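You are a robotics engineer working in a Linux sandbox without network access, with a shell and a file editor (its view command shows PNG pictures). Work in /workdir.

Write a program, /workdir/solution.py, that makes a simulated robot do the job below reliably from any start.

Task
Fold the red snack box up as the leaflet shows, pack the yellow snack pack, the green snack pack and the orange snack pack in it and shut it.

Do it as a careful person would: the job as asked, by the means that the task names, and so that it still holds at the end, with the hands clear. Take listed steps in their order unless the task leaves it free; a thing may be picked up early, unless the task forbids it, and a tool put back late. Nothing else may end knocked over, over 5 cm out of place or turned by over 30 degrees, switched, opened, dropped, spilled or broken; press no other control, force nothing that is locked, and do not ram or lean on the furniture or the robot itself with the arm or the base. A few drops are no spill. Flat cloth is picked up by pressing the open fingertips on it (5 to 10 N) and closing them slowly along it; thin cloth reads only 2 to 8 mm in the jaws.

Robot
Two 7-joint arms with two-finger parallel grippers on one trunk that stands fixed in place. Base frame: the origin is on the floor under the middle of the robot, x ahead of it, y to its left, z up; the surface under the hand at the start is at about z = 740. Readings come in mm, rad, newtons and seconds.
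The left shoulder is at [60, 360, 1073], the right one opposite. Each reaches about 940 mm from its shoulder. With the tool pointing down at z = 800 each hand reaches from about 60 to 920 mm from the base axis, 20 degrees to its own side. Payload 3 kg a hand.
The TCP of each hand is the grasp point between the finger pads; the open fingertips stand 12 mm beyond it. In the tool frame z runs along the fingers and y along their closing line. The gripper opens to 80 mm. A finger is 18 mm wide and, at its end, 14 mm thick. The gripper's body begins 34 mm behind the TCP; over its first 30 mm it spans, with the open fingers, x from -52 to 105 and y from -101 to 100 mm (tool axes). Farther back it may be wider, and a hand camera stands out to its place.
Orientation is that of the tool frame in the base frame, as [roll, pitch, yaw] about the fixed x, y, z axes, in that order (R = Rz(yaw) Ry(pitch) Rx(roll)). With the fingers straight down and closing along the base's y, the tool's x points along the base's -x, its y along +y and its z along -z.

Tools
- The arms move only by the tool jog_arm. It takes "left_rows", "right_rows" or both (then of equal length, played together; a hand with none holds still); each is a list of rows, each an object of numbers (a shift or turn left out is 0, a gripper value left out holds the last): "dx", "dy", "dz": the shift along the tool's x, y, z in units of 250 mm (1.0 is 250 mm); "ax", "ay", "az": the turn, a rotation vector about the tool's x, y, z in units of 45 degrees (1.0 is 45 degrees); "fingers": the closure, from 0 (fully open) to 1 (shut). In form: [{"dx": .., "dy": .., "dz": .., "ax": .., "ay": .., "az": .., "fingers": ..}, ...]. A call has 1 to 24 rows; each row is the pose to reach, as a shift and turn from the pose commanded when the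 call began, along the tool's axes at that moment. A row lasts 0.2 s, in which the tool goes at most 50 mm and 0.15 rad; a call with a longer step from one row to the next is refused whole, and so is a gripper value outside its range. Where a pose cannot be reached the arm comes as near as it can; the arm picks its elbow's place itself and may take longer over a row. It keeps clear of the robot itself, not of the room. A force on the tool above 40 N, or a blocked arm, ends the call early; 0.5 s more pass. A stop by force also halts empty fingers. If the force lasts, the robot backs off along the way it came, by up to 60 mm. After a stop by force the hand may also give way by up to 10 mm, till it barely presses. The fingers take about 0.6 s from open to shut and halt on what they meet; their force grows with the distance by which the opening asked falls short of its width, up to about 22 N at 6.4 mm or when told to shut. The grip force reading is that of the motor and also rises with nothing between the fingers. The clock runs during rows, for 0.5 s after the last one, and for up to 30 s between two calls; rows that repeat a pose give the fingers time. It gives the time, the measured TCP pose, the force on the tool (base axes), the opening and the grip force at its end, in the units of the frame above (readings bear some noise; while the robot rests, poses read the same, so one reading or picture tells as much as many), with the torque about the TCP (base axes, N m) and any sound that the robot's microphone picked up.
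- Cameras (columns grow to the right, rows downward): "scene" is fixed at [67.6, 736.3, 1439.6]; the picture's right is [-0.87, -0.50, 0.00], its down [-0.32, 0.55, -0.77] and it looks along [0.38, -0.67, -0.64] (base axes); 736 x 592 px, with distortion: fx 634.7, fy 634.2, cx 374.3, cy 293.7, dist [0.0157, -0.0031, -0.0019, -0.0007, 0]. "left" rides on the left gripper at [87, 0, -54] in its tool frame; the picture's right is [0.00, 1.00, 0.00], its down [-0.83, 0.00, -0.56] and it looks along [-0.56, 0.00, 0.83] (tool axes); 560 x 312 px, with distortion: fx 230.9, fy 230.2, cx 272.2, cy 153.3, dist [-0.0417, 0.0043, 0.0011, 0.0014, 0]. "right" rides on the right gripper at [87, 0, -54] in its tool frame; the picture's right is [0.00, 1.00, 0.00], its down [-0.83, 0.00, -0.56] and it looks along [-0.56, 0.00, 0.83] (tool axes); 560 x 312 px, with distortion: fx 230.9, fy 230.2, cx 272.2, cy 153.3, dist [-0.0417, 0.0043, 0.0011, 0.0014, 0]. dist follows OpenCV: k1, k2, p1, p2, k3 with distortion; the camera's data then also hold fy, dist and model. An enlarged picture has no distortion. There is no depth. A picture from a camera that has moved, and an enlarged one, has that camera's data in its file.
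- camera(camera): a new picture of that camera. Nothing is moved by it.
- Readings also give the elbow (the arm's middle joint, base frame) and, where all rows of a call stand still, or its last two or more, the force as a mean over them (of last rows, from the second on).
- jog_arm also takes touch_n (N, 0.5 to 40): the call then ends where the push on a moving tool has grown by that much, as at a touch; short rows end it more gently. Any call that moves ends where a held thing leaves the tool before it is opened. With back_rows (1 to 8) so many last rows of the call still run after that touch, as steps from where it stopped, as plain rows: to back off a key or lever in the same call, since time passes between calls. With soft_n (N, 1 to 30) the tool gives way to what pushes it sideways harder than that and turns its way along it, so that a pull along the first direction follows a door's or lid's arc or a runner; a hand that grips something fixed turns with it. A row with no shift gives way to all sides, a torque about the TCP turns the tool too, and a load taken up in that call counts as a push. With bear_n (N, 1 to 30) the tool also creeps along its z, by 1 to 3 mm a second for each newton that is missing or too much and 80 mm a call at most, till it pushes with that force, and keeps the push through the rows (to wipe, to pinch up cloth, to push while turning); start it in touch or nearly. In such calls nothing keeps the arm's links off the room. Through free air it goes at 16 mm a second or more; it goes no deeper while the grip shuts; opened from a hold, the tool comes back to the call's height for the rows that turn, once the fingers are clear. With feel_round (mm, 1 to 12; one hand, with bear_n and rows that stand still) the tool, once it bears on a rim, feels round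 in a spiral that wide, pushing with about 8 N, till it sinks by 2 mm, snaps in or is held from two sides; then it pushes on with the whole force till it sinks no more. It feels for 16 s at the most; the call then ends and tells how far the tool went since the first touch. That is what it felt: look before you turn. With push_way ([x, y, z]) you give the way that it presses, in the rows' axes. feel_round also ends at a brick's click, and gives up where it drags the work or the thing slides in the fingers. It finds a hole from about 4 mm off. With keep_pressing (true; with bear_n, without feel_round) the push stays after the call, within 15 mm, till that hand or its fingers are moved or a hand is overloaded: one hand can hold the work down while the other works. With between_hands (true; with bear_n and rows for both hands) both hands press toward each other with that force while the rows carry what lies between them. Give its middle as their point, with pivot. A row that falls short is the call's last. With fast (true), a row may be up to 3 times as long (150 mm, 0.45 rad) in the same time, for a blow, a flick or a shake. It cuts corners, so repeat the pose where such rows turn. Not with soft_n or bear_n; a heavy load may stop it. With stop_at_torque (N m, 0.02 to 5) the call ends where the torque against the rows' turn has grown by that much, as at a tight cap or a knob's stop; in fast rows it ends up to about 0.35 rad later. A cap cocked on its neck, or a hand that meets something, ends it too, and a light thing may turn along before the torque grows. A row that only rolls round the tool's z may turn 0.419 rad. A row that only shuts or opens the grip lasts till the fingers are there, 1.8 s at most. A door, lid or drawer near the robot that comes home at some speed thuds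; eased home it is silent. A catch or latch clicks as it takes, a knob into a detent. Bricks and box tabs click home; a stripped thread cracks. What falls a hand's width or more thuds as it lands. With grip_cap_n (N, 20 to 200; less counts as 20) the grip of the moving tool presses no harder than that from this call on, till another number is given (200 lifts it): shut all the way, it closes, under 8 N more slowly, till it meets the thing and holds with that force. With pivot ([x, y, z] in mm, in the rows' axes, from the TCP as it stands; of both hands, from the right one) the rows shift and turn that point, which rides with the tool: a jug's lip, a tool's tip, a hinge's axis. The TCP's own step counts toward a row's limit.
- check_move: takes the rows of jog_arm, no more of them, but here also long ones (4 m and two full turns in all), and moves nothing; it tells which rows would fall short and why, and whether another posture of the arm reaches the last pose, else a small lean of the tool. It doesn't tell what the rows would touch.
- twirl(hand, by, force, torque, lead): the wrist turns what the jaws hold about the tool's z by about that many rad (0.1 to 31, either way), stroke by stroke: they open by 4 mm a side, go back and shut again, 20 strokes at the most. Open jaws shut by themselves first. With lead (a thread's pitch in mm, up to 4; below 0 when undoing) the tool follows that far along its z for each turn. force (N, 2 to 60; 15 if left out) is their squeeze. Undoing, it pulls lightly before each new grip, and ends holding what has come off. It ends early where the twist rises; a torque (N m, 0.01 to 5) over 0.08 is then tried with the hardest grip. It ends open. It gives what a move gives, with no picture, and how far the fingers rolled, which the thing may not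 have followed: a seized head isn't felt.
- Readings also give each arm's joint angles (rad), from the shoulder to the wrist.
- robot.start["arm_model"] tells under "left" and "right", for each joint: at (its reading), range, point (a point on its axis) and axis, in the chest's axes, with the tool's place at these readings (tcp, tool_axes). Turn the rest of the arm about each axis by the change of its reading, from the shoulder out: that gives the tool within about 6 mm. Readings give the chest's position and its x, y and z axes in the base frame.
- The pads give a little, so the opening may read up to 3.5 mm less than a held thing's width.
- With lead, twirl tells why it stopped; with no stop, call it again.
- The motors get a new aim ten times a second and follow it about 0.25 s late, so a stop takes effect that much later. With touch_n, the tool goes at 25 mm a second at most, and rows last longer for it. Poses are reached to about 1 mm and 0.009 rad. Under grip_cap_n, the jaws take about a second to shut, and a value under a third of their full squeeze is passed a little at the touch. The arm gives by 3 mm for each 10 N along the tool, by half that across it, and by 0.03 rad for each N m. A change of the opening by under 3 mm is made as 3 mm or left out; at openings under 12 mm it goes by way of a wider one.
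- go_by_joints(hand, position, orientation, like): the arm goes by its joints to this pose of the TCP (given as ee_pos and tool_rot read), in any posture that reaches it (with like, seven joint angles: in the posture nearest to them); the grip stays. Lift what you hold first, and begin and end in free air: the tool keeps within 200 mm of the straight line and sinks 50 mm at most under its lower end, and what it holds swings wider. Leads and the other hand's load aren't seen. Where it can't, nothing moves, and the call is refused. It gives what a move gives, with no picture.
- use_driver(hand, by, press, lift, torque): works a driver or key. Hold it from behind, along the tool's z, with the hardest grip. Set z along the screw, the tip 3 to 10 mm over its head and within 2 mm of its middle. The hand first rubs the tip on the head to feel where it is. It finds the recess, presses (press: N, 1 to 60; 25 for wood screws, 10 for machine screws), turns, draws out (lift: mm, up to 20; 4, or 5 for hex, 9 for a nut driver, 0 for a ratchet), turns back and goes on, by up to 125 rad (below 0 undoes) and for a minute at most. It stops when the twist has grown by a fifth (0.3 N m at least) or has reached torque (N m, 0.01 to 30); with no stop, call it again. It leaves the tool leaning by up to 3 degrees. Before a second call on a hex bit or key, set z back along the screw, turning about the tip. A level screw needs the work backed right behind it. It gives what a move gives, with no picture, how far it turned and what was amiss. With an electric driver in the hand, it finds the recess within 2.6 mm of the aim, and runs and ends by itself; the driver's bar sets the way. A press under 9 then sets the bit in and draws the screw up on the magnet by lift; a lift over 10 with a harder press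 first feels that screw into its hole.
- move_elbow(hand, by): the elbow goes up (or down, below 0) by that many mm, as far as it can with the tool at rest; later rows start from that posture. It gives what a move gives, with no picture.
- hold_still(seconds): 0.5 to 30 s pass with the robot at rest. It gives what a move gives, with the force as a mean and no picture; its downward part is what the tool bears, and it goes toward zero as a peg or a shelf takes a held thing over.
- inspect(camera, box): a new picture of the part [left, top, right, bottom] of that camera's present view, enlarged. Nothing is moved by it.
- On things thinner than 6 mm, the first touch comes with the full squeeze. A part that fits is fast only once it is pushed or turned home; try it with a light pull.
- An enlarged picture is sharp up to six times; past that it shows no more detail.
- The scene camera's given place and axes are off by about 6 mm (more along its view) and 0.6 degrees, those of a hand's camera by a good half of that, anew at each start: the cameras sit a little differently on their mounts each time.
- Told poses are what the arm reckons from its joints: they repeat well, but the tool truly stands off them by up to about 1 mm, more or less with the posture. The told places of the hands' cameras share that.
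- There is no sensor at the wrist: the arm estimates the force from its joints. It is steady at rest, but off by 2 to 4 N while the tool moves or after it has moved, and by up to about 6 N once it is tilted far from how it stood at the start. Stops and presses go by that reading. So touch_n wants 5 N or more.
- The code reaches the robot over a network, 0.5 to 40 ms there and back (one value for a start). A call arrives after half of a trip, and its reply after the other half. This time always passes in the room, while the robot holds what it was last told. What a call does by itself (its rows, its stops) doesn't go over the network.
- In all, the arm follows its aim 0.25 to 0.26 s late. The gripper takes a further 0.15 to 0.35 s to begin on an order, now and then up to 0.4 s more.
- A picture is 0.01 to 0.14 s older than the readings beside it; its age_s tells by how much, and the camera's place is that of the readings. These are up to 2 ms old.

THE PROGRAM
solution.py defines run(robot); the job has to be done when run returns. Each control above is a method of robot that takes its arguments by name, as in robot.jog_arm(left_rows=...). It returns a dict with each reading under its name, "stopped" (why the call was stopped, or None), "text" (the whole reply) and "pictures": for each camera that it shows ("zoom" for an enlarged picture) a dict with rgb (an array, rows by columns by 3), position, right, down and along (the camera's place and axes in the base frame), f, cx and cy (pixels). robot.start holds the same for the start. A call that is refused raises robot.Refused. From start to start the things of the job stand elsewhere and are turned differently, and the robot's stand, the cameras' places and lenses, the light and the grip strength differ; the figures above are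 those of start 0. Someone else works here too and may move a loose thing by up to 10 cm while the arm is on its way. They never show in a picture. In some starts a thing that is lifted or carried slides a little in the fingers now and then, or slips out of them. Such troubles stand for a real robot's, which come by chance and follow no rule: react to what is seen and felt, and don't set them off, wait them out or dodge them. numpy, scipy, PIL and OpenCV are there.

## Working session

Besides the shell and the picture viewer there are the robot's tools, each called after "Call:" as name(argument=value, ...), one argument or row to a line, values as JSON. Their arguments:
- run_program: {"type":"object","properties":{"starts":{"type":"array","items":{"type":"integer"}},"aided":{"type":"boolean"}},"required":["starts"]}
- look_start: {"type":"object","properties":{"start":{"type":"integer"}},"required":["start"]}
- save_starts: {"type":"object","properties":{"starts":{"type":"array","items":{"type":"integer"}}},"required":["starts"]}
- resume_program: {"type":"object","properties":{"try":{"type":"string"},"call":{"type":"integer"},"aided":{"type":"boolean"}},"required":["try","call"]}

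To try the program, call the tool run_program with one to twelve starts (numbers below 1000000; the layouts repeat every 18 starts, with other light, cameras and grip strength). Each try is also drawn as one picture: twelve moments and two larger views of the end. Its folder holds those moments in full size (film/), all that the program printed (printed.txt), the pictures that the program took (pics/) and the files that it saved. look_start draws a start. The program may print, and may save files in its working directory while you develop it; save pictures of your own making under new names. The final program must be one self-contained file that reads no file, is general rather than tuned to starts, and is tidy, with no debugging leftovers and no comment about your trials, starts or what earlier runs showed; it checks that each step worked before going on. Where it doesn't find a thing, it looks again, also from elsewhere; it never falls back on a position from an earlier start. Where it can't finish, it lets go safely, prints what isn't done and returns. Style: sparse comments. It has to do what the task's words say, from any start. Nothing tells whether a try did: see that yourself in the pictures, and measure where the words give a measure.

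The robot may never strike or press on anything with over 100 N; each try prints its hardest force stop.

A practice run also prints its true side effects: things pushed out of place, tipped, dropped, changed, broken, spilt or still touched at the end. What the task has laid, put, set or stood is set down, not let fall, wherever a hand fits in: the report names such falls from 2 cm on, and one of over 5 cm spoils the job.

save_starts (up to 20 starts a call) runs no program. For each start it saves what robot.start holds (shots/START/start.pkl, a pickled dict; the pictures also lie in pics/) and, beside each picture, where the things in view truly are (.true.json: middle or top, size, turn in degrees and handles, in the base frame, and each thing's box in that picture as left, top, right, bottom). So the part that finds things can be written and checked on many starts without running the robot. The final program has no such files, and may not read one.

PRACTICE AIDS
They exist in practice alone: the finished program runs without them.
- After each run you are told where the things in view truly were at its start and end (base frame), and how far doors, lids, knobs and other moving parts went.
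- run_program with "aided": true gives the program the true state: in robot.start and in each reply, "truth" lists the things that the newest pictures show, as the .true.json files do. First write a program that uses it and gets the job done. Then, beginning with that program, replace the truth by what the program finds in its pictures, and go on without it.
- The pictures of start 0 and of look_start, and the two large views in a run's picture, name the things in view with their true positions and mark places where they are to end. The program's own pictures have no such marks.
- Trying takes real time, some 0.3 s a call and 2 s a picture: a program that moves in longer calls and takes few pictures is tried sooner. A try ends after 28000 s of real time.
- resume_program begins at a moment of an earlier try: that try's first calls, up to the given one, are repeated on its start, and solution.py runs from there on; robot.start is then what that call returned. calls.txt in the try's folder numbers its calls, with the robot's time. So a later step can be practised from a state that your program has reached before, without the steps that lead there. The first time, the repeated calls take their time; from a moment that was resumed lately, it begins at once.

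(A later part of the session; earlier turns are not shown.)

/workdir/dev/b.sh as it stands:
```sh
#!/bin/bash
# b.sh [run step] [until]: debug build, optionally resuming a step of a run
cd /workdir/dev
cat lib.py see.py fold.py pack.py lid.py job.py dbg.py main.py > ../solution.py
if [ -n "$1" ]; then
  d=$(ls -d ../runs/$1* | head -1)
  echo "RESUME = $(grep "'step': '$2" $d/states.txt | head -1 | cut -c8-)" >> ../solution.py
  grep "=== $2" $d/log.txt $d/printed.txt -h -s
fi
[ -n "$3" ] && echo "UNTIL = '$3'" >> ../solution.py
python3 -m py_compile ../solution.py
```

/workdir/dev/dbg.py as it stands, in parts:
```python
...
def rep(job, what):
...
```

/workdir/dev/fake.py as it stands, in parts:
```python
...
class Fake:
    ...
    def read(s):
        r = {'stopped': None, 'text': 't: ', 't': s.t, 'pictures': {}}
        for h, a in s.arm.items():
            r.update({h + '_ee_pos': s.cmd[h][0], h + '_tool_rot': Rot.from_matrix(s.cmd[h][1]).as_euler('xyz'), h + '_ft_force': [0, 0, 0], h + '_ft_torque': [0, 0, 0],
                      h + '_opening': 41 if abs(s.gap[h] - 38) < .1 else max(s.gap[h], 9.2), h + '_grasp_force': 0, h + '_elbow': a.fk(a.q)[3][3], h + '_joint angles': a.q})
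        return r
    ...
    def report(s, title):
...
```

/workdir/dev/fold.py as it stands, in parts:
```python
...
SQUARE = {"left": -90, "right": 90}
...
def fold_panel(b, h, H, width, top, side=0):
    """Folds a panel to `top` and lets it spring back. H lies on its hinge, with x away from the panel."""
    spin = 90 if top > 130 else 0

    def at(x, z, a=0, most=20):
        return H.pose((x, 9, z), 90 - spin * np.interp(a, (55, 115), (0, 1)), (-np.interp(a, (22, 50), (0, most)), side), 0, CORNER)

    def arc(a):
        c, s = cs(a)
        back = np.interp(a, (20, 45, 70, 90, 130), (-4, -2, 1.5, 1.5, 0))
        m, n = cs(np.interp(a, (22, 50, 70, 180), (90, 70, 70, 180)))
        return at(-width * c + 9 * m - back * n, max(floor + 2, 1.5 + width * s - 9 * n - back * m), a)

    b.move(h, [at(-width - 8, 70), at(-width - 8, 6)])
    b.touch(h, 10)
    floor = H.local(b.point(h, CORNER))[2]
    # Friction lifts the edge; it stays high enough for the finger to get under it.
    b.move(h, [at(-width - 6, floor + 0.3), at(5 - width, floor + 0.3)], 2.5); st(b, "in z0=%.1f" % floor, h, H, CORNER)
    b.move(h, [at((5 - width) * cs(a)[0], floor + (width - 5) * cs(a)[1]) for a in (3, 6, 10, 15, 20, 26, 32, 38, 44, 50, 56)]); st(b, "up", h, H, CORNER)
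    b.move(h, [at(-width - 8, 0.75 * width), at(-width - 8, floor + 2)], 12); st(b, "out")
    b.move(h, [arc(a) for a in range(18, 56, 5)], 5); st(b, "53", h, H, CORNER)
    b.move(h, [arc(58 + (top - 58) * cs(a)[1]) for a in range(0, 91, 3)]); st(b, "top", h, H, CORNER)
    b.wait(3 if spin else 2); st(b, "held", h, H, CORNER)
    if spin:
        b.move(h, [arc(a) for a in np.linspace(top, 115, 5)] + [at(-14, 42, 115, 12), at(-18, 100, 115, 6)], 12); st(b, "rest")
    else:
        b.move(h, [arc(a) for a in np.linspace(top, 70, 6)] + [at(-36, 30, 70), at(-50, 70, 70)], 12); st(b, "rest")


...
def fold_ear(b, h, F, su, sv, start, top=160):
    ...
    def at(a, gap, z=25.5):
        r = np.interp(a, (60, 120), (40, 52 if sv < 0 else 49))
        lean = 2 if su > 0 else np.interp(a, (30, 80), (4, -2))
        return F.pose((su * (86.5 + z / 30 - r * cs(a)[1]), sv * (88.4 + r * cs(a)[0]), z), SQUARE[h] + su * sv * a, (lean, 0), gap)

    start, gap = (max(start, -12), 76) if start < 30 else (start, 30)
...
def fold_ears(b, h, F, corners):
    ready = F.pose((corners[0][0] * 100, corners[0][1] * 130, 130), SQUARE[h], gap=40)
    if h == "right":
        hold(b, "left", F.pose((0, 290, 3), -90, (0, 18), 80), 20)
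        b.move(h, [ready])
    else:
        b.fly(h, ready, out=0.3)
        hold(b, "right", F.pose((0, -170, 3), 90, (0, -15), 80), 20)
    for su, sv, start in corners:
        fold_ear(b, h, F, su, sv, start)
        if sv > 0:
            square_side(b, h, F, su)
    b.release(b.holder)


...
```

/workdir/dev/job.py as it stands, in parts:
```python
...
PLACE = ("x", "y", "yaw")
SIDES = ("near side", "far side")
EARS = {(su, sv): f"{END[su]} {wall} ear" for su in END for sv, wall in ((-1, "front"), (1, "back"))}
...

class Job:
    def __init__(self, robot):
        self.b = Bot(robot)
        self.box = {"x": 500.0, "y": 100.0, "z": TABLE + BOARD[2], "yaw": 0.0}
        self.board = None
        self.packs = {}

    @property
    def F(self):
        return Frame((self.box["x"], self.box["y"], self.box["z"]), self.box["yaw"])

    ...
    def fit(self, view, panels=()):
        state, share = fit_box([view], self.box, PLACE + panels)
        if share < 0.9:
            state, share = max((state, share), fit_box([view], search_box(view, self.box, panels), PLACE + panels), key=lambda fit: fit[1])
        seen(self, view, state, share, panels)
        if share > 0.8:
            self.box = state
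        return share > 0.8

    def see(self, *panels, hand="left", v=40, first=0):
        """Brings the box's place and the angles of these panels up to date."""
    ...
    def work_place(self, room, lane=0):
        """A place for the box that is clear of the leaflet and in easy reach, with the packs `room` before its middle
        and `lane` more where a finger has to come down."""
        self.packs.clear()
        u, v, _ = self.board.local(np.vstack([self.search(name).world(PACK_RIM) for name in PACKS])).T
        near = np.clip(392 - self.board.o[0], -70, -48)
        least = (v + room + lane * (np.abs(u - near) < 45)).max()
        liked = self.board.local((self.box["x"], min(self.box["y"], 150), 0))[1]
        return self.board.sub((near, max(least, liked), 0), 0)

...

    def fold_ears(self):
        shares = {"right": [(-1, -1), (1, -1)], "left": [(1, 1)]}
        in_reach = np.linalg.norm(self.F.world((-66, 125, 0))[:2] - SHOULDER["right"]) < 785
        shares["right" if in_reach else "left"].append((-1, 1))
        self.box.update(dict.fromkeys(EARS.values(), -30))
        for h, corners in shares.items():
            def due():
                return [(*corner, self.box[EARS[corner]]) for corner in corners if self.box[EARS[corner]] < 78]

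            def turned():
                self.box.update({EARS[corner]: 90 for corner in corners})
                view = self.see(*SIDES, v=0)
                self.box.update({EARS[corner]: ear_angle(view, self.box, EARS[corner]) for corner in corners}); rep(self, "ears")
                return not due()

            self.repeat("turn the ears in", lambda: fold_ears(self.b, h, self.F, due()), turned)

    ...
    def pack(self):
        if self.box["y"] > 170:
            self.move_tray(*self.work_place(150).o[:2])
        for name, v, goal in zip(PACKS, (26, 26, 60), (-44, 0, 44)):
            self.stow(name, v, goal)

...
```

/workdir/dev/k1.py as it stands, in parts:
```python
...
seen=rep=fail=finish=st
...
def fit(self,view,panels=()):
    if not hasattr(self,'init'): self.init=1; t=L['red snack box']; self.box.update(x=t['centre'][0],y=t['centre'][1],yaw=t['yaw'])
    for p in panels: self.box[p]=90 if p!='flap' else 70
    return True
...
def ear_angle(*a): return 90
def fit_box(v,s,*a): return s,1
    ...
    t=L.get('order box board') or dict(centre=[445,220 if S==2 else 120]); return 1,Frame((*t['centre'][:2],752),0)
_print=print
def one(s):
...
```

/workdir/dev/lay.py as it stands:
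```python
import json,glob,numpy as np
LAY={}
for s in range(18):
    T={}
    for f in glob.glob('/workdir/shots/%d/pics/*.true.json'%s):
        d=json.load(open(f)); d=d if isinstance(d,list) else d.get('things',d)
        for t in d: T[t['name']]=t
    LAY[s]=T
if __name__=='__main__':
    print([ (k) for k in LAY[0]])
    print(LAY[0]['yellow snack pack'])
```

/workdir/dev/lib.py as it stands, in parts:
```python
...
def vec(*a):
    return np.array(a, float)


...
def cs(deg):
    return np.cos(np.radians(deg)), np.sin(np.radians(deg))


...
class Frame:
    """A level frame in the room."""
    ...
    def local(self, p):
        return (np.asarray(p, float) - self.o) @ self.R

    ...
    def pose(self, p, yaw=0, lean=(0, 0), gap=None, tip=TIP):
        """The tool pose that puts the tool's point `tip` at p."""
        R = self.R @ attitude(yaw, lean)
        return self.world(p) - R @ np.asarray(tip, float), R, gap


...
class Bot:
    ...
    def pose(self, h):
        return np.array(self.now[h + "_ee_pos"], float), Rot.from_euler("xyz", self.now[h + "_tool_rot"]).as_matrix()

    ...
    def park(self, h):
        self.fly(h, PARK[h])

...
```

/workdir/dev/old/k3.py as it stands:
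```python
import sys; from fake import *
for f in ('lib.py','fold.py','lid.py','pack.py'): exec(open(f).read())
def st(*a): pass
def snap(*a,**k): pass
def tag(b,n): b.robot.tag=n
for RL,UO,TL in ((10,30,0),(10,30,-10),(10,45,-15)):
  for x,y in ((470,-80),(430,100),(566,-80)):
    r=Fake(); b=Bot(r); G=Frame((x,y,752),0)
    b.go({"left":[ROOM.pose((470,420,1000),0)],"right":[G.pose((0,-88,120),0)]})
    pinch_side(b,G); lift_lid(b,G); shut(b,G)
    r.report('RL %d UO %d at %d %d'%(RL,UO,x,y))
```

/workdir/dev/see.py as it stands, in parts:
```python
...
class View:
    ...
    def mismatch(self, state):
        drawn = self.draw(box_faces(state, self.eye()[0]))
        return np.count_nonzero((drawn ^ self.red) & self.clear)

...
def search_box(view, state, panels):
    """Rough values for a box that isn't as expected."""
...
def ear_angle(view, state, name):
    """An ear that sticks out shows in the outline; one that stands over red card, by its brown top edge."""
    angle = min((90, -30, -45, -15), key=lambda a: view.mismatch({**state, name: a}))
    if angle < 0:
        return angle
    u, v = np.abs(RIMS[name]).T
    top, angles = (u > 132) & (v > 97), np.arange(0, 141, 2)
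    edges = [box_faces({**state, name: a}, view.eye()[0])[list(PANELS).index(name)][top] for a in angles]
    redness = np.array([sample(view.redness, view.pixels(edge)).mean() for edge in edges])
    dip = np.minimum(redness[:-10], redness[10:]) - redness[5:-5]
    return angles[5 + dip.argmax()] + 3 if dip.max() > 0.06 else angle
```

```bash
cd /workdir/dev && cp job.py old/job_c9.py && cp fold.py old/fold_c9.py && python3 - <<'E'
import re
def sub(f,a,b):
    s=open(f).read(); assert s.count(a)==1,(f,a,s.count(a)); open(f,'w').write(s.replace(a,b))
sub('see.py','''by its brown top edge."""
    angle = min((90, -30, -45, -15), key=lambda a: view.mismatch({**state, name: a}))
    if angle < 0:
        return angle
''','''by its brown top edge.
    None where the view shows neither."""
    angle = min((90, -30, -45, -15), key=lambda a: view.mismatch({**state, name: a}))
    if angle < 0:
        return angle
''')
sub('see.py','if dip.max() > 0.06 else angle','if dip.max() > 0.06 else None')
sub('job.py','''                self.box.update({EARS[corner]: 90 for corner in corners})
                view = self.see(*SIDES, v=0)
                self.box.update({EARS[corner]: ear_angle(view, self.box, EARS[corner]) for corner in corners}); rep(self, "ears")
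                return not due()
''','''                self.see_ears([EARS[corner] for corner in corners])
                return not due()
''')
sub('job.py','''    def fold_ears(self):
''','''    def see_ears(self, names):
        self.box.update(dict.fromkeys(names, 90))
        for k in (0, 2, 1):
            view = self.see(*SIDES, v=0, first=k)
            angles = {name: ear_angle(view, self.box, name) for name in names}
            self.box.update({name: angle or -30 for name, angle in angles.items()}); rep(self, "ears")
            names = [name for name in names if angles[name] is None]
            if not names:
                return

    def fold_ears(self):
''')
sub('job.py','< 785','< 805')
sub('job.py','''        state, share = fit_box([view], self.box, PLACE + panels)
        if share < 0.9:
            state, share = max((state, share), fit_box([view], search_box(view, self.box, panels), PLACE + panels), key=lambda fit: fit[1])
        seen(self, view, state, share, panels)
        if share > 0.8:
            self.box = state
''','''        # Till the survey is made, a free height takes up the camera's error.
        free = PLACE + panels + (() if self.board else ("z",))
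        state, share = fit_box([view], self.box, free)
        if share < 0.9:
            state, share = max((state, share), fit_box([view], search_box(view, self.box, panels), free), key=lambda fit: fit[1])
        seen(self, view, state, share, panels)
        if share > 0.8:
            self.box = {**state, "z": self.box["z"]}
''')
sub('job.py','''        liked = self.board.local((self.box["x"], min(self.box["y"], 150), 0))[1]
''','''        liked = self.board.local((self.box["x"], min(self.box["y"], handy(self.board.o[0] + near)), 0))[1]
''')
sub('job.py','if self.box["y"] > 170:','if self.box["y"] > handy(self.box["x"]) + 20:')
sub('job.py','''

class Job:''','''

def handy(x):
    """The greatest y at which the right hand has easy reach over the whole tray."""
    return np.interp(x, (500, 600), (150, 70))


class Job:''')
sub('fold.py','''[at(-14, 42, 115, 12), at(-18, 100, 115, 6)], 12)''','''[at(-14, 42, 115, 12), at(-18, 100, 115, np.interp(H.o[0], (320, 460), (6, 16)))], 12)''')
sub('fold.py','''        lean = 2 if su > 0 else np.interp(a, (30, 80), (4, -2))
        return F.pose((su * (86.5 + z / 30 - r * cs(a)[1]), sv * (88.4 + r * cs(a)[0]), z), SQUARE[h] + su * sv * a, (lean, 0), gap)
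''','''        along = vec(-su * cs(a)[1], sv * cs(a)[0])
        lean = vec(2 if su > 0 else np.interp(a, (30, 80), (4, -2)), 0)
        if h == "right" and sv > 0:
            lean -= along * np.interp(a, (40, 90), (7, 0))
        return F.pose((*(vec(su * (86.5 + z / 30), sv * 88.4) + r * along), z), SQUARE[h] + su * sv * a, lean, gap)
''')
E
cat > k7.py <<'E'
# sweep: k7.py step x,y,yaw ...   (kinematics of one step at given box places)
import sys
src=open('k1.py').read().split('_print=print')[0]; exec(src)
_print=print
def one(a):
    global L,TRUE,print
    x,y,yaw=map(float,a.split(',')); print=lambda *a:out.append(' '.join(map(str,a))); out=[]
    r=Fake(); j=Job(r); j.init=1; j.box.update(x=x,y=y,yaw=yaw); j.board=Frame((x+60,y,752),0)
    j.b.park('right'); j.see()
    for s in sys.argv[1].split(','):
        r.tag=s; getattr(j,s)()
    print=_print; r.report(a+' '+' '.join(out))
np.set_printoptions(precision=0,suppress=True)
from multiprocessing import Pool
with Pool(2) as p: p.map(one,sys.argv[2:])
E
python3 k7.py fold_ears 423,239,-4 423,258,0 385,275,0 385,240,0 445,250,0 450,260,0 470,250,3 470,272,0 470,300,0 520,215,0 520,235,0 580,175,0 580,195,0 | cut -c1-250
```

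```text
423,239,-4  [fold_ears/fold_earsr: arms 2, R q7 0]
385,275,0  [fold_ears/fold_earsr: arms -35, R q7 0] [fold_ears: arms -18]
423,258,0  [fold_ears/fold_earsr: arms 1, R q7 0]
385,240,0  [fold_ears/fold_earsr: arms -12, R q7 0]
445,250,0  [fold_ears/fold_earsr: R q7 0]
470,250,3  [fold_ears: L q4 1] [fold_ears/fold_earsl: L q4 1]
470,272,0  [fold_ears/fold_earsr: R q7 2] [fold_ears: L q4 1] [fold_ears/fold_earsl: L q4 0]
450,260,0  [fold_ears/fold_earsr: R q7 2] [fold_ears: L q4 0, L out -23] [fold_ears/fold_earsl: L q4 0, L miss -10, L q3 0]
470,300,0  [fold_ears/fold_earsr: R q7 0] [fold_ears: L q4 2] [fold_ears/fold_earsl: L q4 0, L out -5]
520,235,0  ok
520,215,0  [fold_ears/fold_earsr: R q7 0]
580,175,0  [fold_ears/fold_earsr: R q7 2]
580,195,0  ok
```

```bash
cd /workdir/dev && V=1 python3 k7.py fold_ears 385,240,0 423,258,0 450,260,0 | cut -c1-290; python3 k3.py 063_start3 230 260 | cut -c1-200 | head -20; cat k3.py
```

```text
385,240,0  [fold_ears/fold_earsr: arms -12, R q7 0] 
      arms t=66 [  95.  312. 1073.   80.] [ 146.  239. 1037.   28.] l tcp[385. 534. 766.] yaw-90 elb[ 207.  456. 1349.] wr[346. 523. 988.] q7=-154 | r tcp[314. 282. 789.] yaw-70 elb[  66.  -61. 1204.] wr[249. 216. 994.] q7=119

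423,258,0  [fold_ears/fold_earsr: arms 1, R q7 0] 
      arms t=66 [  96.  312. 1073.   80.] [ 171.  236. 1051.   28.] l tcp[423. 552. 766.] yaw-90 elb[ 219.  467. 1338.] wr[377. 544. 987.] q7=-149 | r tcp[352. 300. 789.] yaw-70 elb[  94.  -53. 1180.] wr[287. 234. 994.] q7=119

450,260,0  [fold_ears/fold_earsr: R q7 2] [fold_ears: L q4 0, L out -23] 
      L out t=133 [   7.  332. 1073.   80.] [  60. -300. 1073.   80.] l tcp[383. 293. 930.] yaw-90 elb[  43.  543. 1343.] wr[ 320.  355. 1137.] q7=-46 | r tcp[ 440. -360. 1012.] yaw60 elb[   0. -360. 1394.] wr[ 352. -360. 1219.] q7=-60
 [fold_ears/fold_earsl: L q4 0, L miss -10, L q3 0] 
      L miss t=112 [391. 234. 907.  22.] [337.  64. 975.  52.] l tcp[375. 302. 786.] yaw110 elb[ 197.  340. 1369.] wr[294. 355. 989.] q7=-209 | r tcp[450.  87. 767.] yaw90 elb[ 246. -189. 1280.] wr[371.  -4. 957.] q7=-64

063_start3 230.0 {'arms': 28, 'Larm-Rhand': 69, 'Rarm-Lhand': 121} [  82.  304. 1073.   80.] [ 221.  268. 1002.   52.] ['219.900', '427.000', '1350.000', '398.200', '504.400', '768.700', '-90.615', '0
063_start3 260.0 {'arms': 222, 'Larm-Rhand': 228, 'Rarm-Lhand': 449} [  81.  304. 1073.   80.] [ 214.  -18. 1136.   52.] ['157.100', '405.100', '1381.800', '397.700', '504.300', '831.600', '-90.518', 
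from fake import *
import sys
def at(run,t,g=(80,0)):
    L=[l.split() for l in open('../runs/%s/joints.txt'%run)]
    l=[x for x in L if x[1]=='left' and float(x[0])<t][-1]; r=[x for x in L if x[1]=='right' and float(x[0])<t][-1]
    A,B=Arm('left'),Arm('right'); A.q=np.array(l[2:9],float); B.q=np.array(r[2:9],float)
    a,b=A.spheres(g[0]),B.spheres(g[1]); print(run,t,{k:round(v) for k,v in clearance(a,b).items() if v<1e3},clearance.at, l[-9:], r[-6:])
for a in sys.argv[2:]: at(sys.argv[1],float(a))
```

```bash
cd /workdir/dev && sed -i 's/< 805/< 860/' job.py && python3 k7.py fold_ears 450,260,0 470,250,3 470,260,0 470,272,0 520,235,0 580,195,0 | cut -c1-250; for o in 0.3 -0.3; do sed "s/        b.move(h, \[ready\])/        b.fly(h, ready, $o)/" fold.py > /tmp/fold.py; cp fold.py /tmp/fold0.py; cp /tmp/fold.py fold.py; echo $o; python3 k7.py fold_ears 385,240,0 423,258,0 392,150,0 470,90,0 | cut -c1-250; cp /tmp/fold0.py fold.py; done
```

```text
470,250,3  [fold_ears/fold_earsr: R q7 0]
450,260,0  [fold_ears/fold_earsr: R reach 11, R q7 0]
470,260,0  [fold_ears/fold_earsr: R reach 3, R q7 0]
470,272,0  [fold_ears/fold_earsr: R miss -7, R reach 0, R q7 0]
520,235,0  [fold_ears/fold_earsr: R reach 2, R q7 0]
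580,195,0  [fold_ears/fold_earsr: R reach 4, R q7 0]
0.3
385,240,0  [fold_ears/fold_earsr: arms -12, R q7 0]
423,258,0  [fold_ears/fold_earsr: arms 1, R q7 0]
392,150,0  [fold_ears/fold_earsr: R q7 0]
470,90,0  [fold_ears/fold_earsr: R q7 0]
-0.3
385,240,0  [fold_ears/fold_earsr: arms -48, R q3 0] [fold_ears: arms -20]
423,258,0  [fold_ears/fold_earsr: arms 1, R q7 0]
392,150,0  [fold_ears/fold_earsr: arms -5, R q3 2]
470,90,0  [fold_ears/fold_earsr: R q3 0]
```

```bash
cd /workdir/dev && sed -i 's/< 860/< 812/' job.py && ./b.sh && python3 k1.py 5 17 2 | cut -c1-260
```

```text
5 t=788 goal [566. 162. 752.] 0.0 [find-blank: R reach 7] [fold-ears/fold_earsr: R q7 3] [fold-flap/fold_lengthwise1: arms -1]
17 t=791 goal [469. 270. 752.] 0.0 [fold-ears/fold_earsr: R q7 2] [fold-ears: L q4 1] [fold-ears/fold_earsl: L q4 0] [lock-wall/fold_frontFalse: L out -2] [fold-flap/fold_lengthwise1: arms 5]
2 t=811 goal [392. 230. 752.] 0.0 [fold-sides: L out -8] [fold-ears/fold_earsr: arms -1, R q7 0] [fold-flap: L out -1]
```

Call:
run_program(
  starts=[1,8,9,10,11,12],
  aided=true,
)

```text
start 1: the program ran to its end; ended at 855 s after 411 calls; force stops 1, the hardest at 40 N; side effects: none; picture: runs/064_start1/film.png
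truly, at the start (base frame, mm): red snack box middle [436.0, 122.0, 753.0], turned 0.0 degrees; yellow snack pack middle [596.0, -211.0, 762.0], turned 39.0 degrees; red snack box inside top [436.0, 123.0, 755.0], turned 0.0 degrees; green snack pack middle [434.0, -172.0, 762.0], turned -92.0 degrees; orange snack pack middle [322.0, -156.0, 762.0], turned -100.0 degrees; red snack box right back ear middle [548.0, 237.0, 753.0], turned to 0.0 degrees (shut 90.0, open 0.0); red snack box back wall middle [437.0, 238.0, 753.0], turned to -0.0 degrees (shut 90.0, open 0.0); red snack box right side middle [547.0, 121.0, 753.0], turned to 0.0 degrees (shut 90.0, open 0.0); order box board middle [436.0, 128.0, 746.0], turned -90.0 degrees; red snack box right lid wing middle [539.0, 351.0, 753.0], turned to 0.0 degrees (shut 90.0, open 0.0); red snack box lid middle [438.0, 349.0, 753.0], turned to 0.0 degrees (shut 90.0, open 0.0); red snack box left back ear middle [326.0, 238.0, 753.0], turned to 0.0 degrees (shut 90.0, open 0.0); red snack box left side middle [325.0, 123.0, 753.0], turned to 0.0 degrees (shut 90.0, open 0.0); red snack box right front ear middle [546.0, 3.0, 753.0], turned to -0.0 degrees (shut 90.0, open 0.0); red snack box front wall middle [435.0, 5.0, 753.0], turned to -0.0 degrees (shut 90.0, open 0.0); red snack box left lid wing middle [337.0, 353.0, 753.0], turned to 0.0 degrees (shut 90.0, open 0.0)
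truly, at the end (base frame, mm): red snack box middle [449.0, -80.0, 753.0], turned -1.0 degrees; red snack box inside top [449.0, -78.0, 755.0], turned -1.0 degrees; red snack box wall top middle [447.0, -169.0, 803.0], turned to 85.9 degrees (shut 90.0, open 0.0); red snack box front wall middle [447.0, -172.0, 778.0], turned to 89.4 degrees (shut 90.0, open 0.0); red snack box inner wall middle [447.0, -165.0, 779.0], turned to 93.3 degrees (shut 90.0, open 0.0); red snack box lid flap middle [447.0, -160.0, 776.0], turned to 85.2 degrees (shut 90.0, open 0.0); red snack box lid middle [449.0, -73.0, 799.0], turned to 94.6 degrees (shut 90.0, open 0.0); red snack box left side middle [363.0, -79.0, 778.0], turned to 91.4 degrees (shut 90.0, open 0.0); red snack box left lid wing middle [367.0, -74.0, 780.0], turned to 89.8 degrees (shut 90.0, open 0.0); red snack box right side middle [535.0, -82.0, 778.0], turned to 90.5 degrees (shut 90.0, open 0.0); red snack box right lid wing middle [529.0, -77.0, 780.0], turned to 94.8 degrees (shut 90.0, open 0.0); red snack box back wall middle [450.0, 12.0, 778.0], turned to 87.6 degrees (shut 90.0, open 0.0); red snack box left back ear middle [392.0, 9.0, 777.0], turned to 89.7 degrees (shut 90.0, open 0.0)
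truly, parts that move: red snack box right back ear turns from 90 (shut) to 0 (open) degrees: 0 at the start, -59.8 to 152.5 on the way, 89.5 at the end; red snack box back wall turns from 90 (shut) to 0 (open) degrees: -0 at the start, -0.5 to 90.5 on the way, 87.6 at the end; red snack box right side turns from 90 (shut) to 0 (open) degrees: 0 at the start, 0 to 155 on the way, 90.5 at the end; red snack box right lid wing turns from 90 (shut) to 0 (open) degrees: 0 at the start, 0 to 164.5 on the way, 94.8 at the end; red snack box lid turns from 90 (shut) to 0 (open) degrees: 0 at the start, 0 to 94.6 on the way, 94.6 at the end; red snack box left back ear turns from 90 (shut) to 0 (open) degrees: 0 at the start, -71.9 to 154 on the way, 89.7 at the end; red snack box left side turns from 90 (shut) to 0 (open) degrees: 0 at the start, 0 to 158.8 on the way, 91.4 at the end; red snack box right front ear turns from 90 (shut) to 0 (open) degrees: -0 at the start, -52.5 to 152.9 on the way, 89.6 at the end
   ! t=533.5 stopped in row 12 (right hand): the force on the tool passed its limit at 40 N  L[-0.1  0.4 -0.5] R[-0.4 -1.5  0.4]
end t=855 box 449,-80,753 y-1 t0 nS=91 fS=90 nFE=90 fFE=90 FW=89 WT=86 IW=93 LID=95 nW=90 fW=95 FL=85 bw~88

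start 8: the program ran to its end; ended at 874 s after 420 calls; force stops 0; side effects: none; picture: runs/064_start8/film.png
truly, at the start (base frame, mm): red snack box middle [486.0, 159.0, 753.0], turned 0.0 degrees; yellow snack pack middle [577.0, -191.0, 762.0], turned 99.0 degrees; red snack box inside top [486.0, 161.0, 755.0], turned 0.0 degrees; green snack pack middle [487.0, -134.0, 762.0], turned -92.0 degrees; orange snack pack middle [386.0, -69.0, 762.0], turned -175.0 degrees; red snack box right back ear middle [597.0, 275.0, 753.0], turned to 0.0 degrees (shut 90.0, open 0.0); red snack box back wall middle [486.0, 275.0, 753.0], turned to -0.0 degrees (shut 90.0, open 0.0); red snack box right side middle [597.0, 159.0, 753.0], turned to 0.0 degrees (shut 90.0, open 0.0); red snack box right lid wing middle [587.0, 390.0, 753.0], turned to 0.0 degrees (shut 90.0, open 0.0); order box board middle [486.0, 166.0, 746.0], turned -90.0 degrees; red snack box lid middle [486.0, 386.0, 753.0], turned to 0.0 degrees (shut 90.0, open 0.0); red snack box left back ear middle [375.0, 275.0, 753.0], turned to 0.0 degrees (shut 90.0, open 0.0); red snack box inner wall middle [487.0, -13.0, 753.0], turned to 0.0 degrees (shut 90.0, open 0.0); red snack box right front ear middle [597.0, 42.0, 753.0], turned to -0.0 degrees (shut 90.0, open 0.0); red snack box left lid wing middle [385.0, 389.0, 753.0], turned to 0.0 degrees (shut 90.0, open 0.0); red snack box left side middle [375.0, 159.0, 753.0], turned to 0.0 degrees (shut 90.0, open 0.0)
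truly, at the end (base frame, mm): red snack box middle [420.0, -79.0, 753.0], turned -1.0 degrees; red snack box inside top [420.0, -78.0, 755.0], turned -1.0 degrees; red snack box wall top middle [419.0, -168.0, 803.0], turned to 87.2 degrees (shut 90.0, open 0.0); red snack box front wall middle [419.0, -171.0, 778.0], turned to 89.4 degrees (shut 90.0, open 0.0); red snack box inner wall middle [419.0, -164.0, 779.0], turned to 91.9 degrees (shut 90.0, open 0.0); red snack box lid flap middle [419.0, -160.0, 777.0], turned to 86.0 degrees (shut 90.0, open 0.0); red snack box lid middle [420.0, -73.0, 800.0], turned to 93.8 degrees (shut 90.0, open 0.0); red snack box right side middle [506.0, -80.0, 778.0], turned to 90.7 degrees (shut 90.0, open 0.0); red snack box right lid wing middle [501.0, -76.0, 781.0], turned to 94.1 degrees (shut 90.0, open 0.0); red snack box left side middle [334.0, -78.0, 778.0], turned to 91.5 degrees (shut 90.0, open 0.0); red snack box left lid wing middle [338.0, -74.0, 781.0], turned to 90.0 degrees (shut 90.0, open 0.0); order box board middle [487.0, 166.0, 746.0], turned -90.0 degrees; red snack box back wall middle [421.0, 13.0, 778.0], turned to 87.9 degrees (shut 90.0, open 0.0)
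truly, parts that move: red snack box right back ear turns from 90 (shut) to 0 (open) degrees: 0 at the start, -60.6 to 153.2 on the way, 89.5 at the end; red snack box back wall turns from 90 (shut) to 0 (open) degrees: -0 at the start, -0.6 to 90.5 on the way, 87.9 at the end; red snack box right side turns from 90 (shut) to 0 (open) degrees: 0 at the start, 0 to 155.3 on the way, 90.7 at the end; red snack box right lid wing turns from 90 (shut) to 0 (open) degrees: 0 at the start, 0 to 161.8 on the way, 94.1 at the end; red snack box lid turns from 90 (shut) to 0 (open) degrees: 0 at the start, 0 to 93.8 on the way, 93.8 at the end; red snack box left back ear turns from 90 (shut) to 0 (open) degrees: 0 at the start, -70.8 to 153.6 on the way, 89.5 at the end; red snack box inner wall turns from 90 (shut) to 0 (open) degrees: 0 at the start, -0.6 to 100.2 on the way, 91.9 at the end; red snack box right front ear turns from 90 (shut) to 0 (open) degrees: -0 at the start, -53.1 to 154.2 on the way, 89.6 at the end
end t=874 box 420,-79,753 y-1 t0 nS=92 fS=91 nFE=90 fFE=90 FW=89 WT=87 IW=92 LID=94 nW=90 fW=94 FL=86 bw~88

start 9: the program ran to its end; ended at 835 s after 405 calls; force stops 0; side effects: none; picture: runs/064_start9/film.png
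truly, at the start (base frame, mm): red snack box middle [445.0, 163.0, 753.0], turned 0.0 degrees; yellow snack pack middle [611.0, -149.0, 762.0], turned 39.0 degrees; red snack box inside top [445.0, 165.0, 755.0], turned 0.0 degrees; green snack pack middle [496.0, -148.0, 762.0], turned 81.0 degrees; orange snack pack middle [318.0, -174.0, 762.0], turned -69.0 degrees; order box leaflet middle [748.0, 200.0, 873.0], turned -82.0 degrees; red snack box right side middle [556.0, 164.0, 753.0], turned to 0.0 degrees (shut 90.0, open 0.0); red snack box right back ear middle [556.0, 279.0, 753.0], turned to 0.0 degrees (shut 90.0, open 0.0); red snack box inner wall middle [445.0, -8.0, 753.0], turned to 0.0 degrees (shut 90.0, open 0.0); red snack box right front ear middle [556.0, 46.0, 753.0], turned to -0.0 degrees (shut 90.0, open 0.0); order box board middle [445.0, 170.0, 746.0], turned -90.0 degrees; red snack box wall top middle [445.0, 19.0, 753.0], turned to -0.0 degrees (shut 90.0, open 0.0); red snack box back wall middle [445.0, 280.0, 753.0], turned to -0.0 degrees (shut 90.0, open 0.0); red snack box right lid wing middle [546.0, 394.0, 753.0], turned to 0.0 degrees (shut 90.0, open 0.0); red snack box front wall middle [445.0, 47.0, 753.0], turned to -0.0 degrees (shut 90.0, open 0.0); red snack box lid middle [445.0, 391.0, 753.0], turned to 0.0 degrees (shut 90.0, open 0.0)
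truly, at the end (base frame, mm): red snack box middle [456.0, -78.0, 753.0], turned -1.0 degrees; red snack box inside top [456.0, -76.0, 755.0], turned -1.0 degrees; red snack box wall top middle [455.0, -166.0, 803.0], turned to 85.3 degrees (shut 90.0, open 0.0); red snack box front wall middle [455.0, -170.0, 778.0], turned to 89.4 degrees (shut 90.0, open 0.0); red snack box inner wall middle [455.0, -162.0, 779.0], turned to 93.9 degrees (shut 90.0, open 0.0); red snack box lid flap middle [455.0, -158.0, 776.0], turned to 85.1 degrees (shut 90.0, open 0.0); red snack box lid middle [456.0, -71.0, 799.0], turned to 94.6 degrees (shut 90.0, open 0.0); red snack box left side middle [370.0, -77.0, 778.0], turned to 91.3 degrees (shut 90.0, open 0.0); red snack box left lid wing middle [374.0, -72.0, 780.0], turned to 90.3 degrees (shut 90.0, open 0.0); red snack box right side middle [543.0, -79.0, 778.0], turned to 90.6 degrees (shut 90.0, open 0.0); red snack box right lid wing middle [537.0, -74.0, 780.0], turned to 93.5 degrees (shut 90.0, open 0.0); order box board middle [445.0, 170.0, 746.0], turned -90.0 degrees; red snack box left back ear middle [399.0, 11.0, 777.0], turned to 89.5 degrees (shut 90.0, open 0.0); red snack box back wall middle [458.0, 15.0, 778.0], turned to 87.6 degrees (shut 90.0, open 0.0)
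truly, parts that move: red snack box right side turns from 90 (shut) to 0 (open) degrees: 0 at the start, 0 to 155.1 on the way, 90.6 at the end; red snack box right back ear turns from 90 (shut) to 0 (open) degrees: 0 at the start, -60 to 153.1 on the way, 89.5 at the end; red snack box inner wall turns from 90 (shut) to 0 (open) degrees: 0 at the start, -0.5 to 107.4 on the way, 93.9 at the end; red snack box right front ear turns from 90 (shut) to 0 (open) degrees: -0 at the start, -52.4 to 152.3 on the way, 89.6 at the end; red snack box wall top turns from 90 (shut) to 0 (open) degrees: -0 at the start, -0.1 to 98.4 on the way, 85.3 at the end; red snack box back wall turns from 90 (shut) to 0 (open) degrees: -0 at the start, -0.8 to 90.5 on the way, 87.6 at the end; red snack box right lid wing turns from 90 (shut) to 0 (open) degrees: 0 at the start, 0 to 161.2 on the way, 93.5 at the end; red snack box front wall turns from 90 (shut) to 0 (open) degrees: -0 at the start, -0 to 90.5 on the way, 89.4 at the end
end t=835 box 456,-78,753 y-1 t0 nS=91 fS=91 nFE=90 fFE=90 FW=89 WT=85 IW=94 LID=95 nW=90 fW=94 FL=85 bw~88

start 10: the program ran to its end; ended at 859 s after 420 calls; force stops 0; side effects: none; picture: runs/064_start10/film.png
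truly, at the start (base frame, mm): red snack box middle [436.0, 162.0, 753.0], turned 0.0 degrees; yellow snack pack middle [573.0, -101.0, 762.0], turned -5.0 degrees; red snack box inside top [436.0, 164.0, 755.0], turned 0.0 degrees; green snack pack middle [437.0, -131.0, 762.0], turned -92.0 degrees; orange snack pack middle [312.0, -127.0, 762.0], turned -155.0 degrees; red snack box right back ear middle [547.0, 278.0, 753.0], turned to 0.0 degrees (shut 90.0, open 0.0); red snack box right side middle [548.0, 162.0, 753.0], turned to 0.0 degrees (shut 90.0, open 0.0); red snack box back wall middle [436.0, 278.0, 753.0], turned to -0.0 degrees (shut 90.0, open 0.0); order box board middle [436.0, 169.0, 746.0], turned -90.0 degrees; red snack box right lid wing middle [538.0, 393.0, 753.0], turned to 0.0 degrees (shut 90.0, open 0.0); order box leaflet middle [776.0, 84.0, 873.0], turned -94.0 degrees; red snack box right front ear middle [548.0, 45.0, 753.0], turned to -0.0 degrees (shut 90.0, open 0.0); red snack box lid middle [436.0, 389.0, 753.0], turned to 0.0 degrees (shut 90.0, open 0.0); red snack box front wall middle [437.0, 46.0, 753.0], turned to -0.0 degrees (shut 90.0, open 0.0); red snack box wall top middle [437.0, 18.0, 753.0], turned to -0.0 degrees (shut 90.0, open 0.0); red snack box left back ear middle [325.0, 278.0, 753.0], turned to 0.0 degrees (shut 90.0, open 0.0)
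truly, at the end (base frame, mm): red snack box middle [443.0, -79.0, 753.0], turned 0.0 degrees; red snack box inside top [443.0, -78.0, 755.0], turned 0.0 degrees; red snack box wall top middle [443.0, -168.0, 803.0], turned to 84.9 degrees (shut 90.0, open 0.0); red snack box front wall middle [443.0, -171.0, 778.0], turned to 89.4 degrees (shut 90.0, open 0.0); red snack box inner wall middle [443.0, -164.0, 779.0], turned to 94.2 degrees (shut 90.0, open 0.0); red snack box lid flap middle [443.0, -160.0, 776.0], turned to 85.2 degrees (shut 90.0, open 0.0); red snack box lid middle [443.0, -72.0, 799.0], turned to 94.6 degrees (shut 90.0, open 0.0); red snack box left side middle [357.0, -79.0, 778.0], turned to 91.5 degrees (shut 90.0, open 0.0); red snack box right side middle [530.0, -80.0, 778.0], turned to 90.5 degrees (shut 90.0, open 0.0); red snack box left lid wing middle [361.0, -74.0, 780.0], turned to 90.2 degrees (shut 90.0, open 0.0); red snack box right lid wing middle [524.0, -76.0, 780.0], turned to 93.7 degrees (shut 90.0, open 0.0); order box board middle [437.0, 169.0, 746.0], turned -90.0 degrees; red snack box back wall middle [444.0, 13.0, 778.0], turned to 87.6 degrees (shut 90.0, open 0.0); red snack box left back ear middle [386.0, 9.0, 777.0], turned to 89.5 degrees (shut 90.0, open 0.0)
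truly, parts that move: red snack box right back ear turns from 90 (shut) to 0 (open) degrees: 0 at the start, -60.4 to 152.1 on the way, 89.5 at the end; red snack box right side turns from 90 (shut) to 0 (open) degrees: 0 at the start, 0 to 155.2 on the way, 90.5 at the end; red snack box back wall turns from 90 (shut) to 0 (open) degrees: -0 at the start, -1.1 to 90.5 on the way, 87.6 at the end; red snack box right lid wing turns from 90 (shut) to 0 (open) degrees: 0 at the start, 0 to 161.3 on the way, 93.7 at the end; red snack box right front ear turns from 90 (shut) to 0 (open) degrees: -0 at the start, -52.6 to 154.5 on the way, 89.6 at the end; red snack box lid turns from 90 (shut) to 0 (open) degrees: 0 at the start, 0 to 94.6 on the way, 94.6 at the end; red snack box front wall turns from 90 (shut) to 0 (open) degrees: -0 at the start, -1 to 90.5 on the way, 89.4 at the end; red snack box wall top turns from 90 (shut) to 0 (open) degrees: -0 at the start, -0 to 98.7 on the way, 84.9 at the end
end t=859 box 443,-79,753 y0 t0 nS=92 fS=90 nFE=90 fFE=90 FW=89 WT=85 IW=94 LID=95 nW=90 fW=94 FL=85 bw~88

start 11: the program ran to its end; ended at 911 s after 454 calls; force stops 1, the hardest at 40 N; side effects: none; picture: runs/064_start11/film.png
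truly, at the start (base frame, mm): red snack box middle [445.0, 163.0, 753.0], turned 0.0 degrees; yellow snack pack middle [532.0, -175.0, 762.0], turned 108.0 degrees; red snack box inside top [445.0, 165.0, 755.0], turned 0.0 degrees; green snack pack middle [445.0, -130.0, 762.0], turned -92.0 degrees; orange snack pack middle [339.0, -179.0, 762.0], turned 33.0 degrees; red snack box back wall middle [445.0, 280.0, 753.0], turned to -0.0 degrees (shut 90.0, open 0.0); order box board middle [445.0, 170.0, 746.0], turned -90.0 degrees; red snack box right back ear middle [556.0, 279.0, 753.0], turned to 0.0 degrees (shut 90.0, open 0.0); red snack box right side middle [556.0, 164.0, 753.0], turned to 0.0 degrees (shut 90.0, open 0.0); red snack box left back ear middle [334.0, 279.0, 753.0], turned to 0.0 degrees (shut 90.0, open 0.0); red snack box left side middle [334.0, 163.0, 753.0], turned to 0.0 degrees (shut 90.0, open 0.0); red snack box lid middle [445.0, 391.0, 753.0], turned to 0.0 degrees (shut 90.0, open 0.0); red snack box front wall middle [445.0, 47.0, 753.0], turned to -0.0 degrees (shut 90.0, open 0.0); red snack box right lid wing middle [546.0, 394.0, 753.0], turned to 0.0 degrees (shut 90.0, open 0.0); red snack box right front ear middle [556.0, 46.0, 753.0], turned to -0.0 degrees (shut 90.0, open 0.0); red snack box wall top middle [445.0, 19.0, 753.0], turned to -0.0 degrees (shut 90.0, open 0.0)
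truly, at the end (base frame, mm): red snack box middle [456.0, -77.0, 753.0], turned -1.0 degrees; red snack box inside top [456.0, -76.0, 755.0], turned -1.0 degrees; red snack box wall top middle [455.0, -166.0, 803.0], turned to 85.3 degrees (shut 90.0, open 0.0); red snack box front wall middle [455.0, -169.0, 778.0], turned to 89.4 degrees (shut 90.0, open 0.0); red snack box inner wall middle [455.0, -162.0, 779.0], turned to 93.8 degrees (shut 90.0, open 0.0); red snack box lid flap middle [455.0, -157.0, 776.0], turned to 85.1 degrees (shut 90.0, open 0.0); red snack box lid middle [456.0, -70.0, 799.0], turned to 94.6 degrees (shut 90.0, open 0.0); red snack box left side middle [370.0, -77.0, 778.0], turned to 91.3 degrees (shut 90.0, open 0.0); red snack box left lid wing middle [374.0, -72.0, 780.0], turned to 89.9 degrees (shut 90.0, open 0.0); red snack box right side middle [542.0, -78.0, 778.0], turned to 90.3 degrees (shut 90.0, open 0.0); red snack box right lid wing middle [537.0, -74.0, 780.0], turned to 93.1 degrees (shut 90.0, open 0.0); order box board middle [445.0, 170.0, 746.0], turned -90.0 degrees; red snack box left back ear middle [399.0, 12.0, 777.0], turned to 89.5 degrees (shut 90.0, open 0.0); red snack box back wall middle [457.0, 15.0, 778.0], turned to 87.6 degrees (shut 90.0, open 0.0)
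truly, parts that move: red snack box back wall turns from 90 (shut) to 0 (open) degrees: -0 at the start, -0.9 to 90.5 on the way, 87.6 at the end; red snack box right back ear turns from 90 (shut) to 0 (open) degrees: 0 at the start, -59.4 to 153.3 on the way, 89.5 at the end; red snack box right side turns from 90 (shut) to 0 (open) degrees: 0 at the start, 0 to 154.9 on the way, 90.3 at the end; red snack box left back ear turns from 90 (shut) to 0 (open) degrees: 0 at the start, -71.7 to 153.7 on the way, 89.5 at the end; red snack box left side turns from 90 (shut) to 0 (open) degrees: 0 at the start, 0 to 158.8 on the way, 91.3 at the end; red snack box lid turns from 90 (shut) to 0 (open) degrees: 0 at the start, 0 to 94.6 on the way, 94.6 at the end; red snack box front wall turns from 90 (shut) to 0 (open) degrees: -0 at the start, -0 to 90.5 on the way, 89.4 at the end; red snack box right lid wing turns from 90 (shut) to 0 (open) degrees: 0 at the start, 0 to 160.4 on the way, 93.1 at the end
pack the yellow pack: stopped in row 5 (right hand): the held thing left the tool; the commanded pose is now the measured one
FAIL call 217 t=448 box 392,151,754 y0 t0  bw~-0
   ! t=551.7 stopped in row 12 (right hand): the force on the tool passed its limit at 40 N  L[-1.6  0.6 -0.9] R[0.1 1.5 3. ]
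pack the orange pack: stopped in row 10 (right hand): the held thing left the tool; the commanded pose is now the measured one
FAIL call 283 t=569 box 392,145,753 y0 t0 
end t=911 box 456,-77,753 y-1 t0 nS=91 fS=90 nFE=90 fFE=90 FW=89 WT=85 IW=94 LID=95 nW=90 fW=93 FL=85 bw~88

start 12: the program ran to its end; ended at 623 s after 311 calls; force stops 2, the hardest at 40 N; side effects: none; picture: runs/064_start12/film.png
truly, at the start (base frame, mm): red snack box middle [445.0, 113.0, 753.0], turned 0.0 degrees; yellow snack pack middle [591.0, -181.0, 762.0], turned -33.0 degrees; red snack box inside top [445.0, 115.0, 755.0], turned 0.0 degrees; green snack pack middle [465.0, -183.0, 762.0], turned -86.0 degrees; orange snack pack middle [345.0, -207.0, 762.0], turned 96.0 degrees; red snack box back wall middle [445.0, 230.0, 753.0], turned to -0.0 degrees (shut 90.0, open 0.0); red snack box right back ear middle [556.0, 229.0, 753.0], turned to 0.0 degrees (shut 90.0, open 0.0); red snack box right side middle [556.0, 113.0, 753.0], turned to 0.0 degrees (shut 90.0, open 0.0); order box board middle [445.0, 120.0, 746.0], turned -90.0 degrees; red snack box lid middle [445.0, 341.0, 753.0], turned to 0.0 degrees (shut 90.0, open 0.0); red snack box right lid wing middle [546.0, 344.0, 753.0], turned to 0.0 degrees (shut 90.0, open 0.0); red snack box left back ear middle [334.0, 229.0, 753.0], turned to 0.0 degrees (shut 90.0, open 0.0); red snack box left side middle [334.0, 113.0, 753.0], turned to 0.0 degrees (shut 90.0, open 0.0); red snack box front wall middle [445.0, -3.0, 753.0], turned to -0.0 degrees (shut 90.0, open 0.0); red snack box right front ear middle [556.0, -4.0, 753.0], turned to -0.0 degrees (shut 90.0, open 0.0); red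 snack box left lid wing middle [344.0, 344.0, 753.0], turned to 0.0 degrees (shut 90.0, open 0.0)
truly, at the end (base frame, mm): red snack box middle [408.0, 129.0, 753.0], turned -1.0 degrees; yellow snack pack middle [406.0, 86.0, 765.0], turned -1.0 degrees; red snack box inside top [408.0, 131.0, 755.0], turned -1.0 degrees; green snack pack middle [408.0, 128.0, 765.0], turned -1.0 degrees; orange snack pack middle [411.0, 176.0, 765.0], turned 179.0 degrees; red snack box lid flap middle [413.0, 462.0, 754.0], turned to 0.1 degrees (shut 90.0, open 0.0); red snack box lid middle [412.0, 356.0, 753.0], turned to -0.0 degrees (shut 90.0, open 0.0); red snack box right lid wing middle [513.0, 358.0, 754.0], turned to 0.2 degrees (shut 90.0, open 0.0); red snack box left lid wing middle [311.0, 361.0, 754.0], turned to 0.1 degrees (shut 90.0, open 0.0); red snack box back wall middle [410.0, 245.0, 753.0], turned to 0.0 degrees (shut 90.0, open 0.0); red snack box right back ear middle [468.0, 217.0, 778.0], turned to 88.2 degrees (shut 90.0, open 0.0); red snack box left back ear middle [351.0, 218.0, 777.0], turned to 89.0 degrees (shut 90.0, open 0.0); red snack box inner wall middle [405.0, -43.0, 754.0], turned to 0.1 degrees (shut 90.0, open 0.0); red snack box wall top middle [406.0, -15.0, 754.0], turned to 0.0 degrees (shut 90.0, open 0.0)
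truly, parts that move: red snack box back wall turns from 90 (shut) to 0 (open) degrees: -0 at the start, -0.8 to 0.1 on the way, 0 at the end; red snack box right back ear turns from 90 (shut) to 0 (open) degrees: 0 at the start, -59.6 to 152.9 on the way, 88.2 at the end; red snack box right side turns from 90 (shut) to 0 (open) degrees: 0 at the start, 0 to 155 on the way, 90.5 at the end; red snack box lid turns from 90 (shut) to 0 (open) degrees: 0 at the start, 0 to 1.2 on the way, -0 at the end; red snack box right lid wing turns from 90 (shut) to 0 (open) degrees: 0 at the start, 0 to 0.2 on the way, 0.2 at the end; red snack box left back ear turns from 90 (shut) to 0 (open) degrees: 0 at the start, -71.7 to 153.5 on the way, 89 at the end; red snack box left side turns from 90 (shut) to 0 (open) degrees: 0 at the start, 0 to 158.8 on the way, 91.9 at the end; red snack box front wall turns from 90 (shut) to 0 (open) degrees: -0 at the start, -0.1 to 0.5 on the way, 0.1 at the end
   ! t=325.1 stopped in row 7 (right hand): the force on the tool passed its limit at 40 N  L[ 1.6 -1.6  1. ] R[-0.1  1.5  1.4]
lock the front wall: stopped in row 7 (right hand): the force on the tool passed its limit at 40 N (the readings are from after the stop); the command
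FAIL call 151 t=325 box 404,116,753 y-1 t0 
   ! t=327.6 stopped in row 1 (left hand): the force on the tool passed its limit at 40 N  L[1.3 0.7 0. ] R[0.4 0.5 0.2]
draw the tray into reach: the front wall isn't between the fingers
FAIL call 273 t=563 box 408,129,753 y-1 t0 
draw the tray into reach: the front wall isn't between the fingers
FAIL call 285 t=585 box 408,129,753 y-1 t0 
draw the tray into reach: the front wall isn't between the fingers
FAIL call 297 t=606 box 408,129,753 y-1 t0 
Stopped: could not draw the tray into reach. Not done: fold the wings and the flap, shut the lid.
end t=623 box 408,129,753 y-1 t0 nBE=89 fBE=88 WT=0 IW=0 BW=0 LID=-0 nW=0 fW=0 FL=0
```

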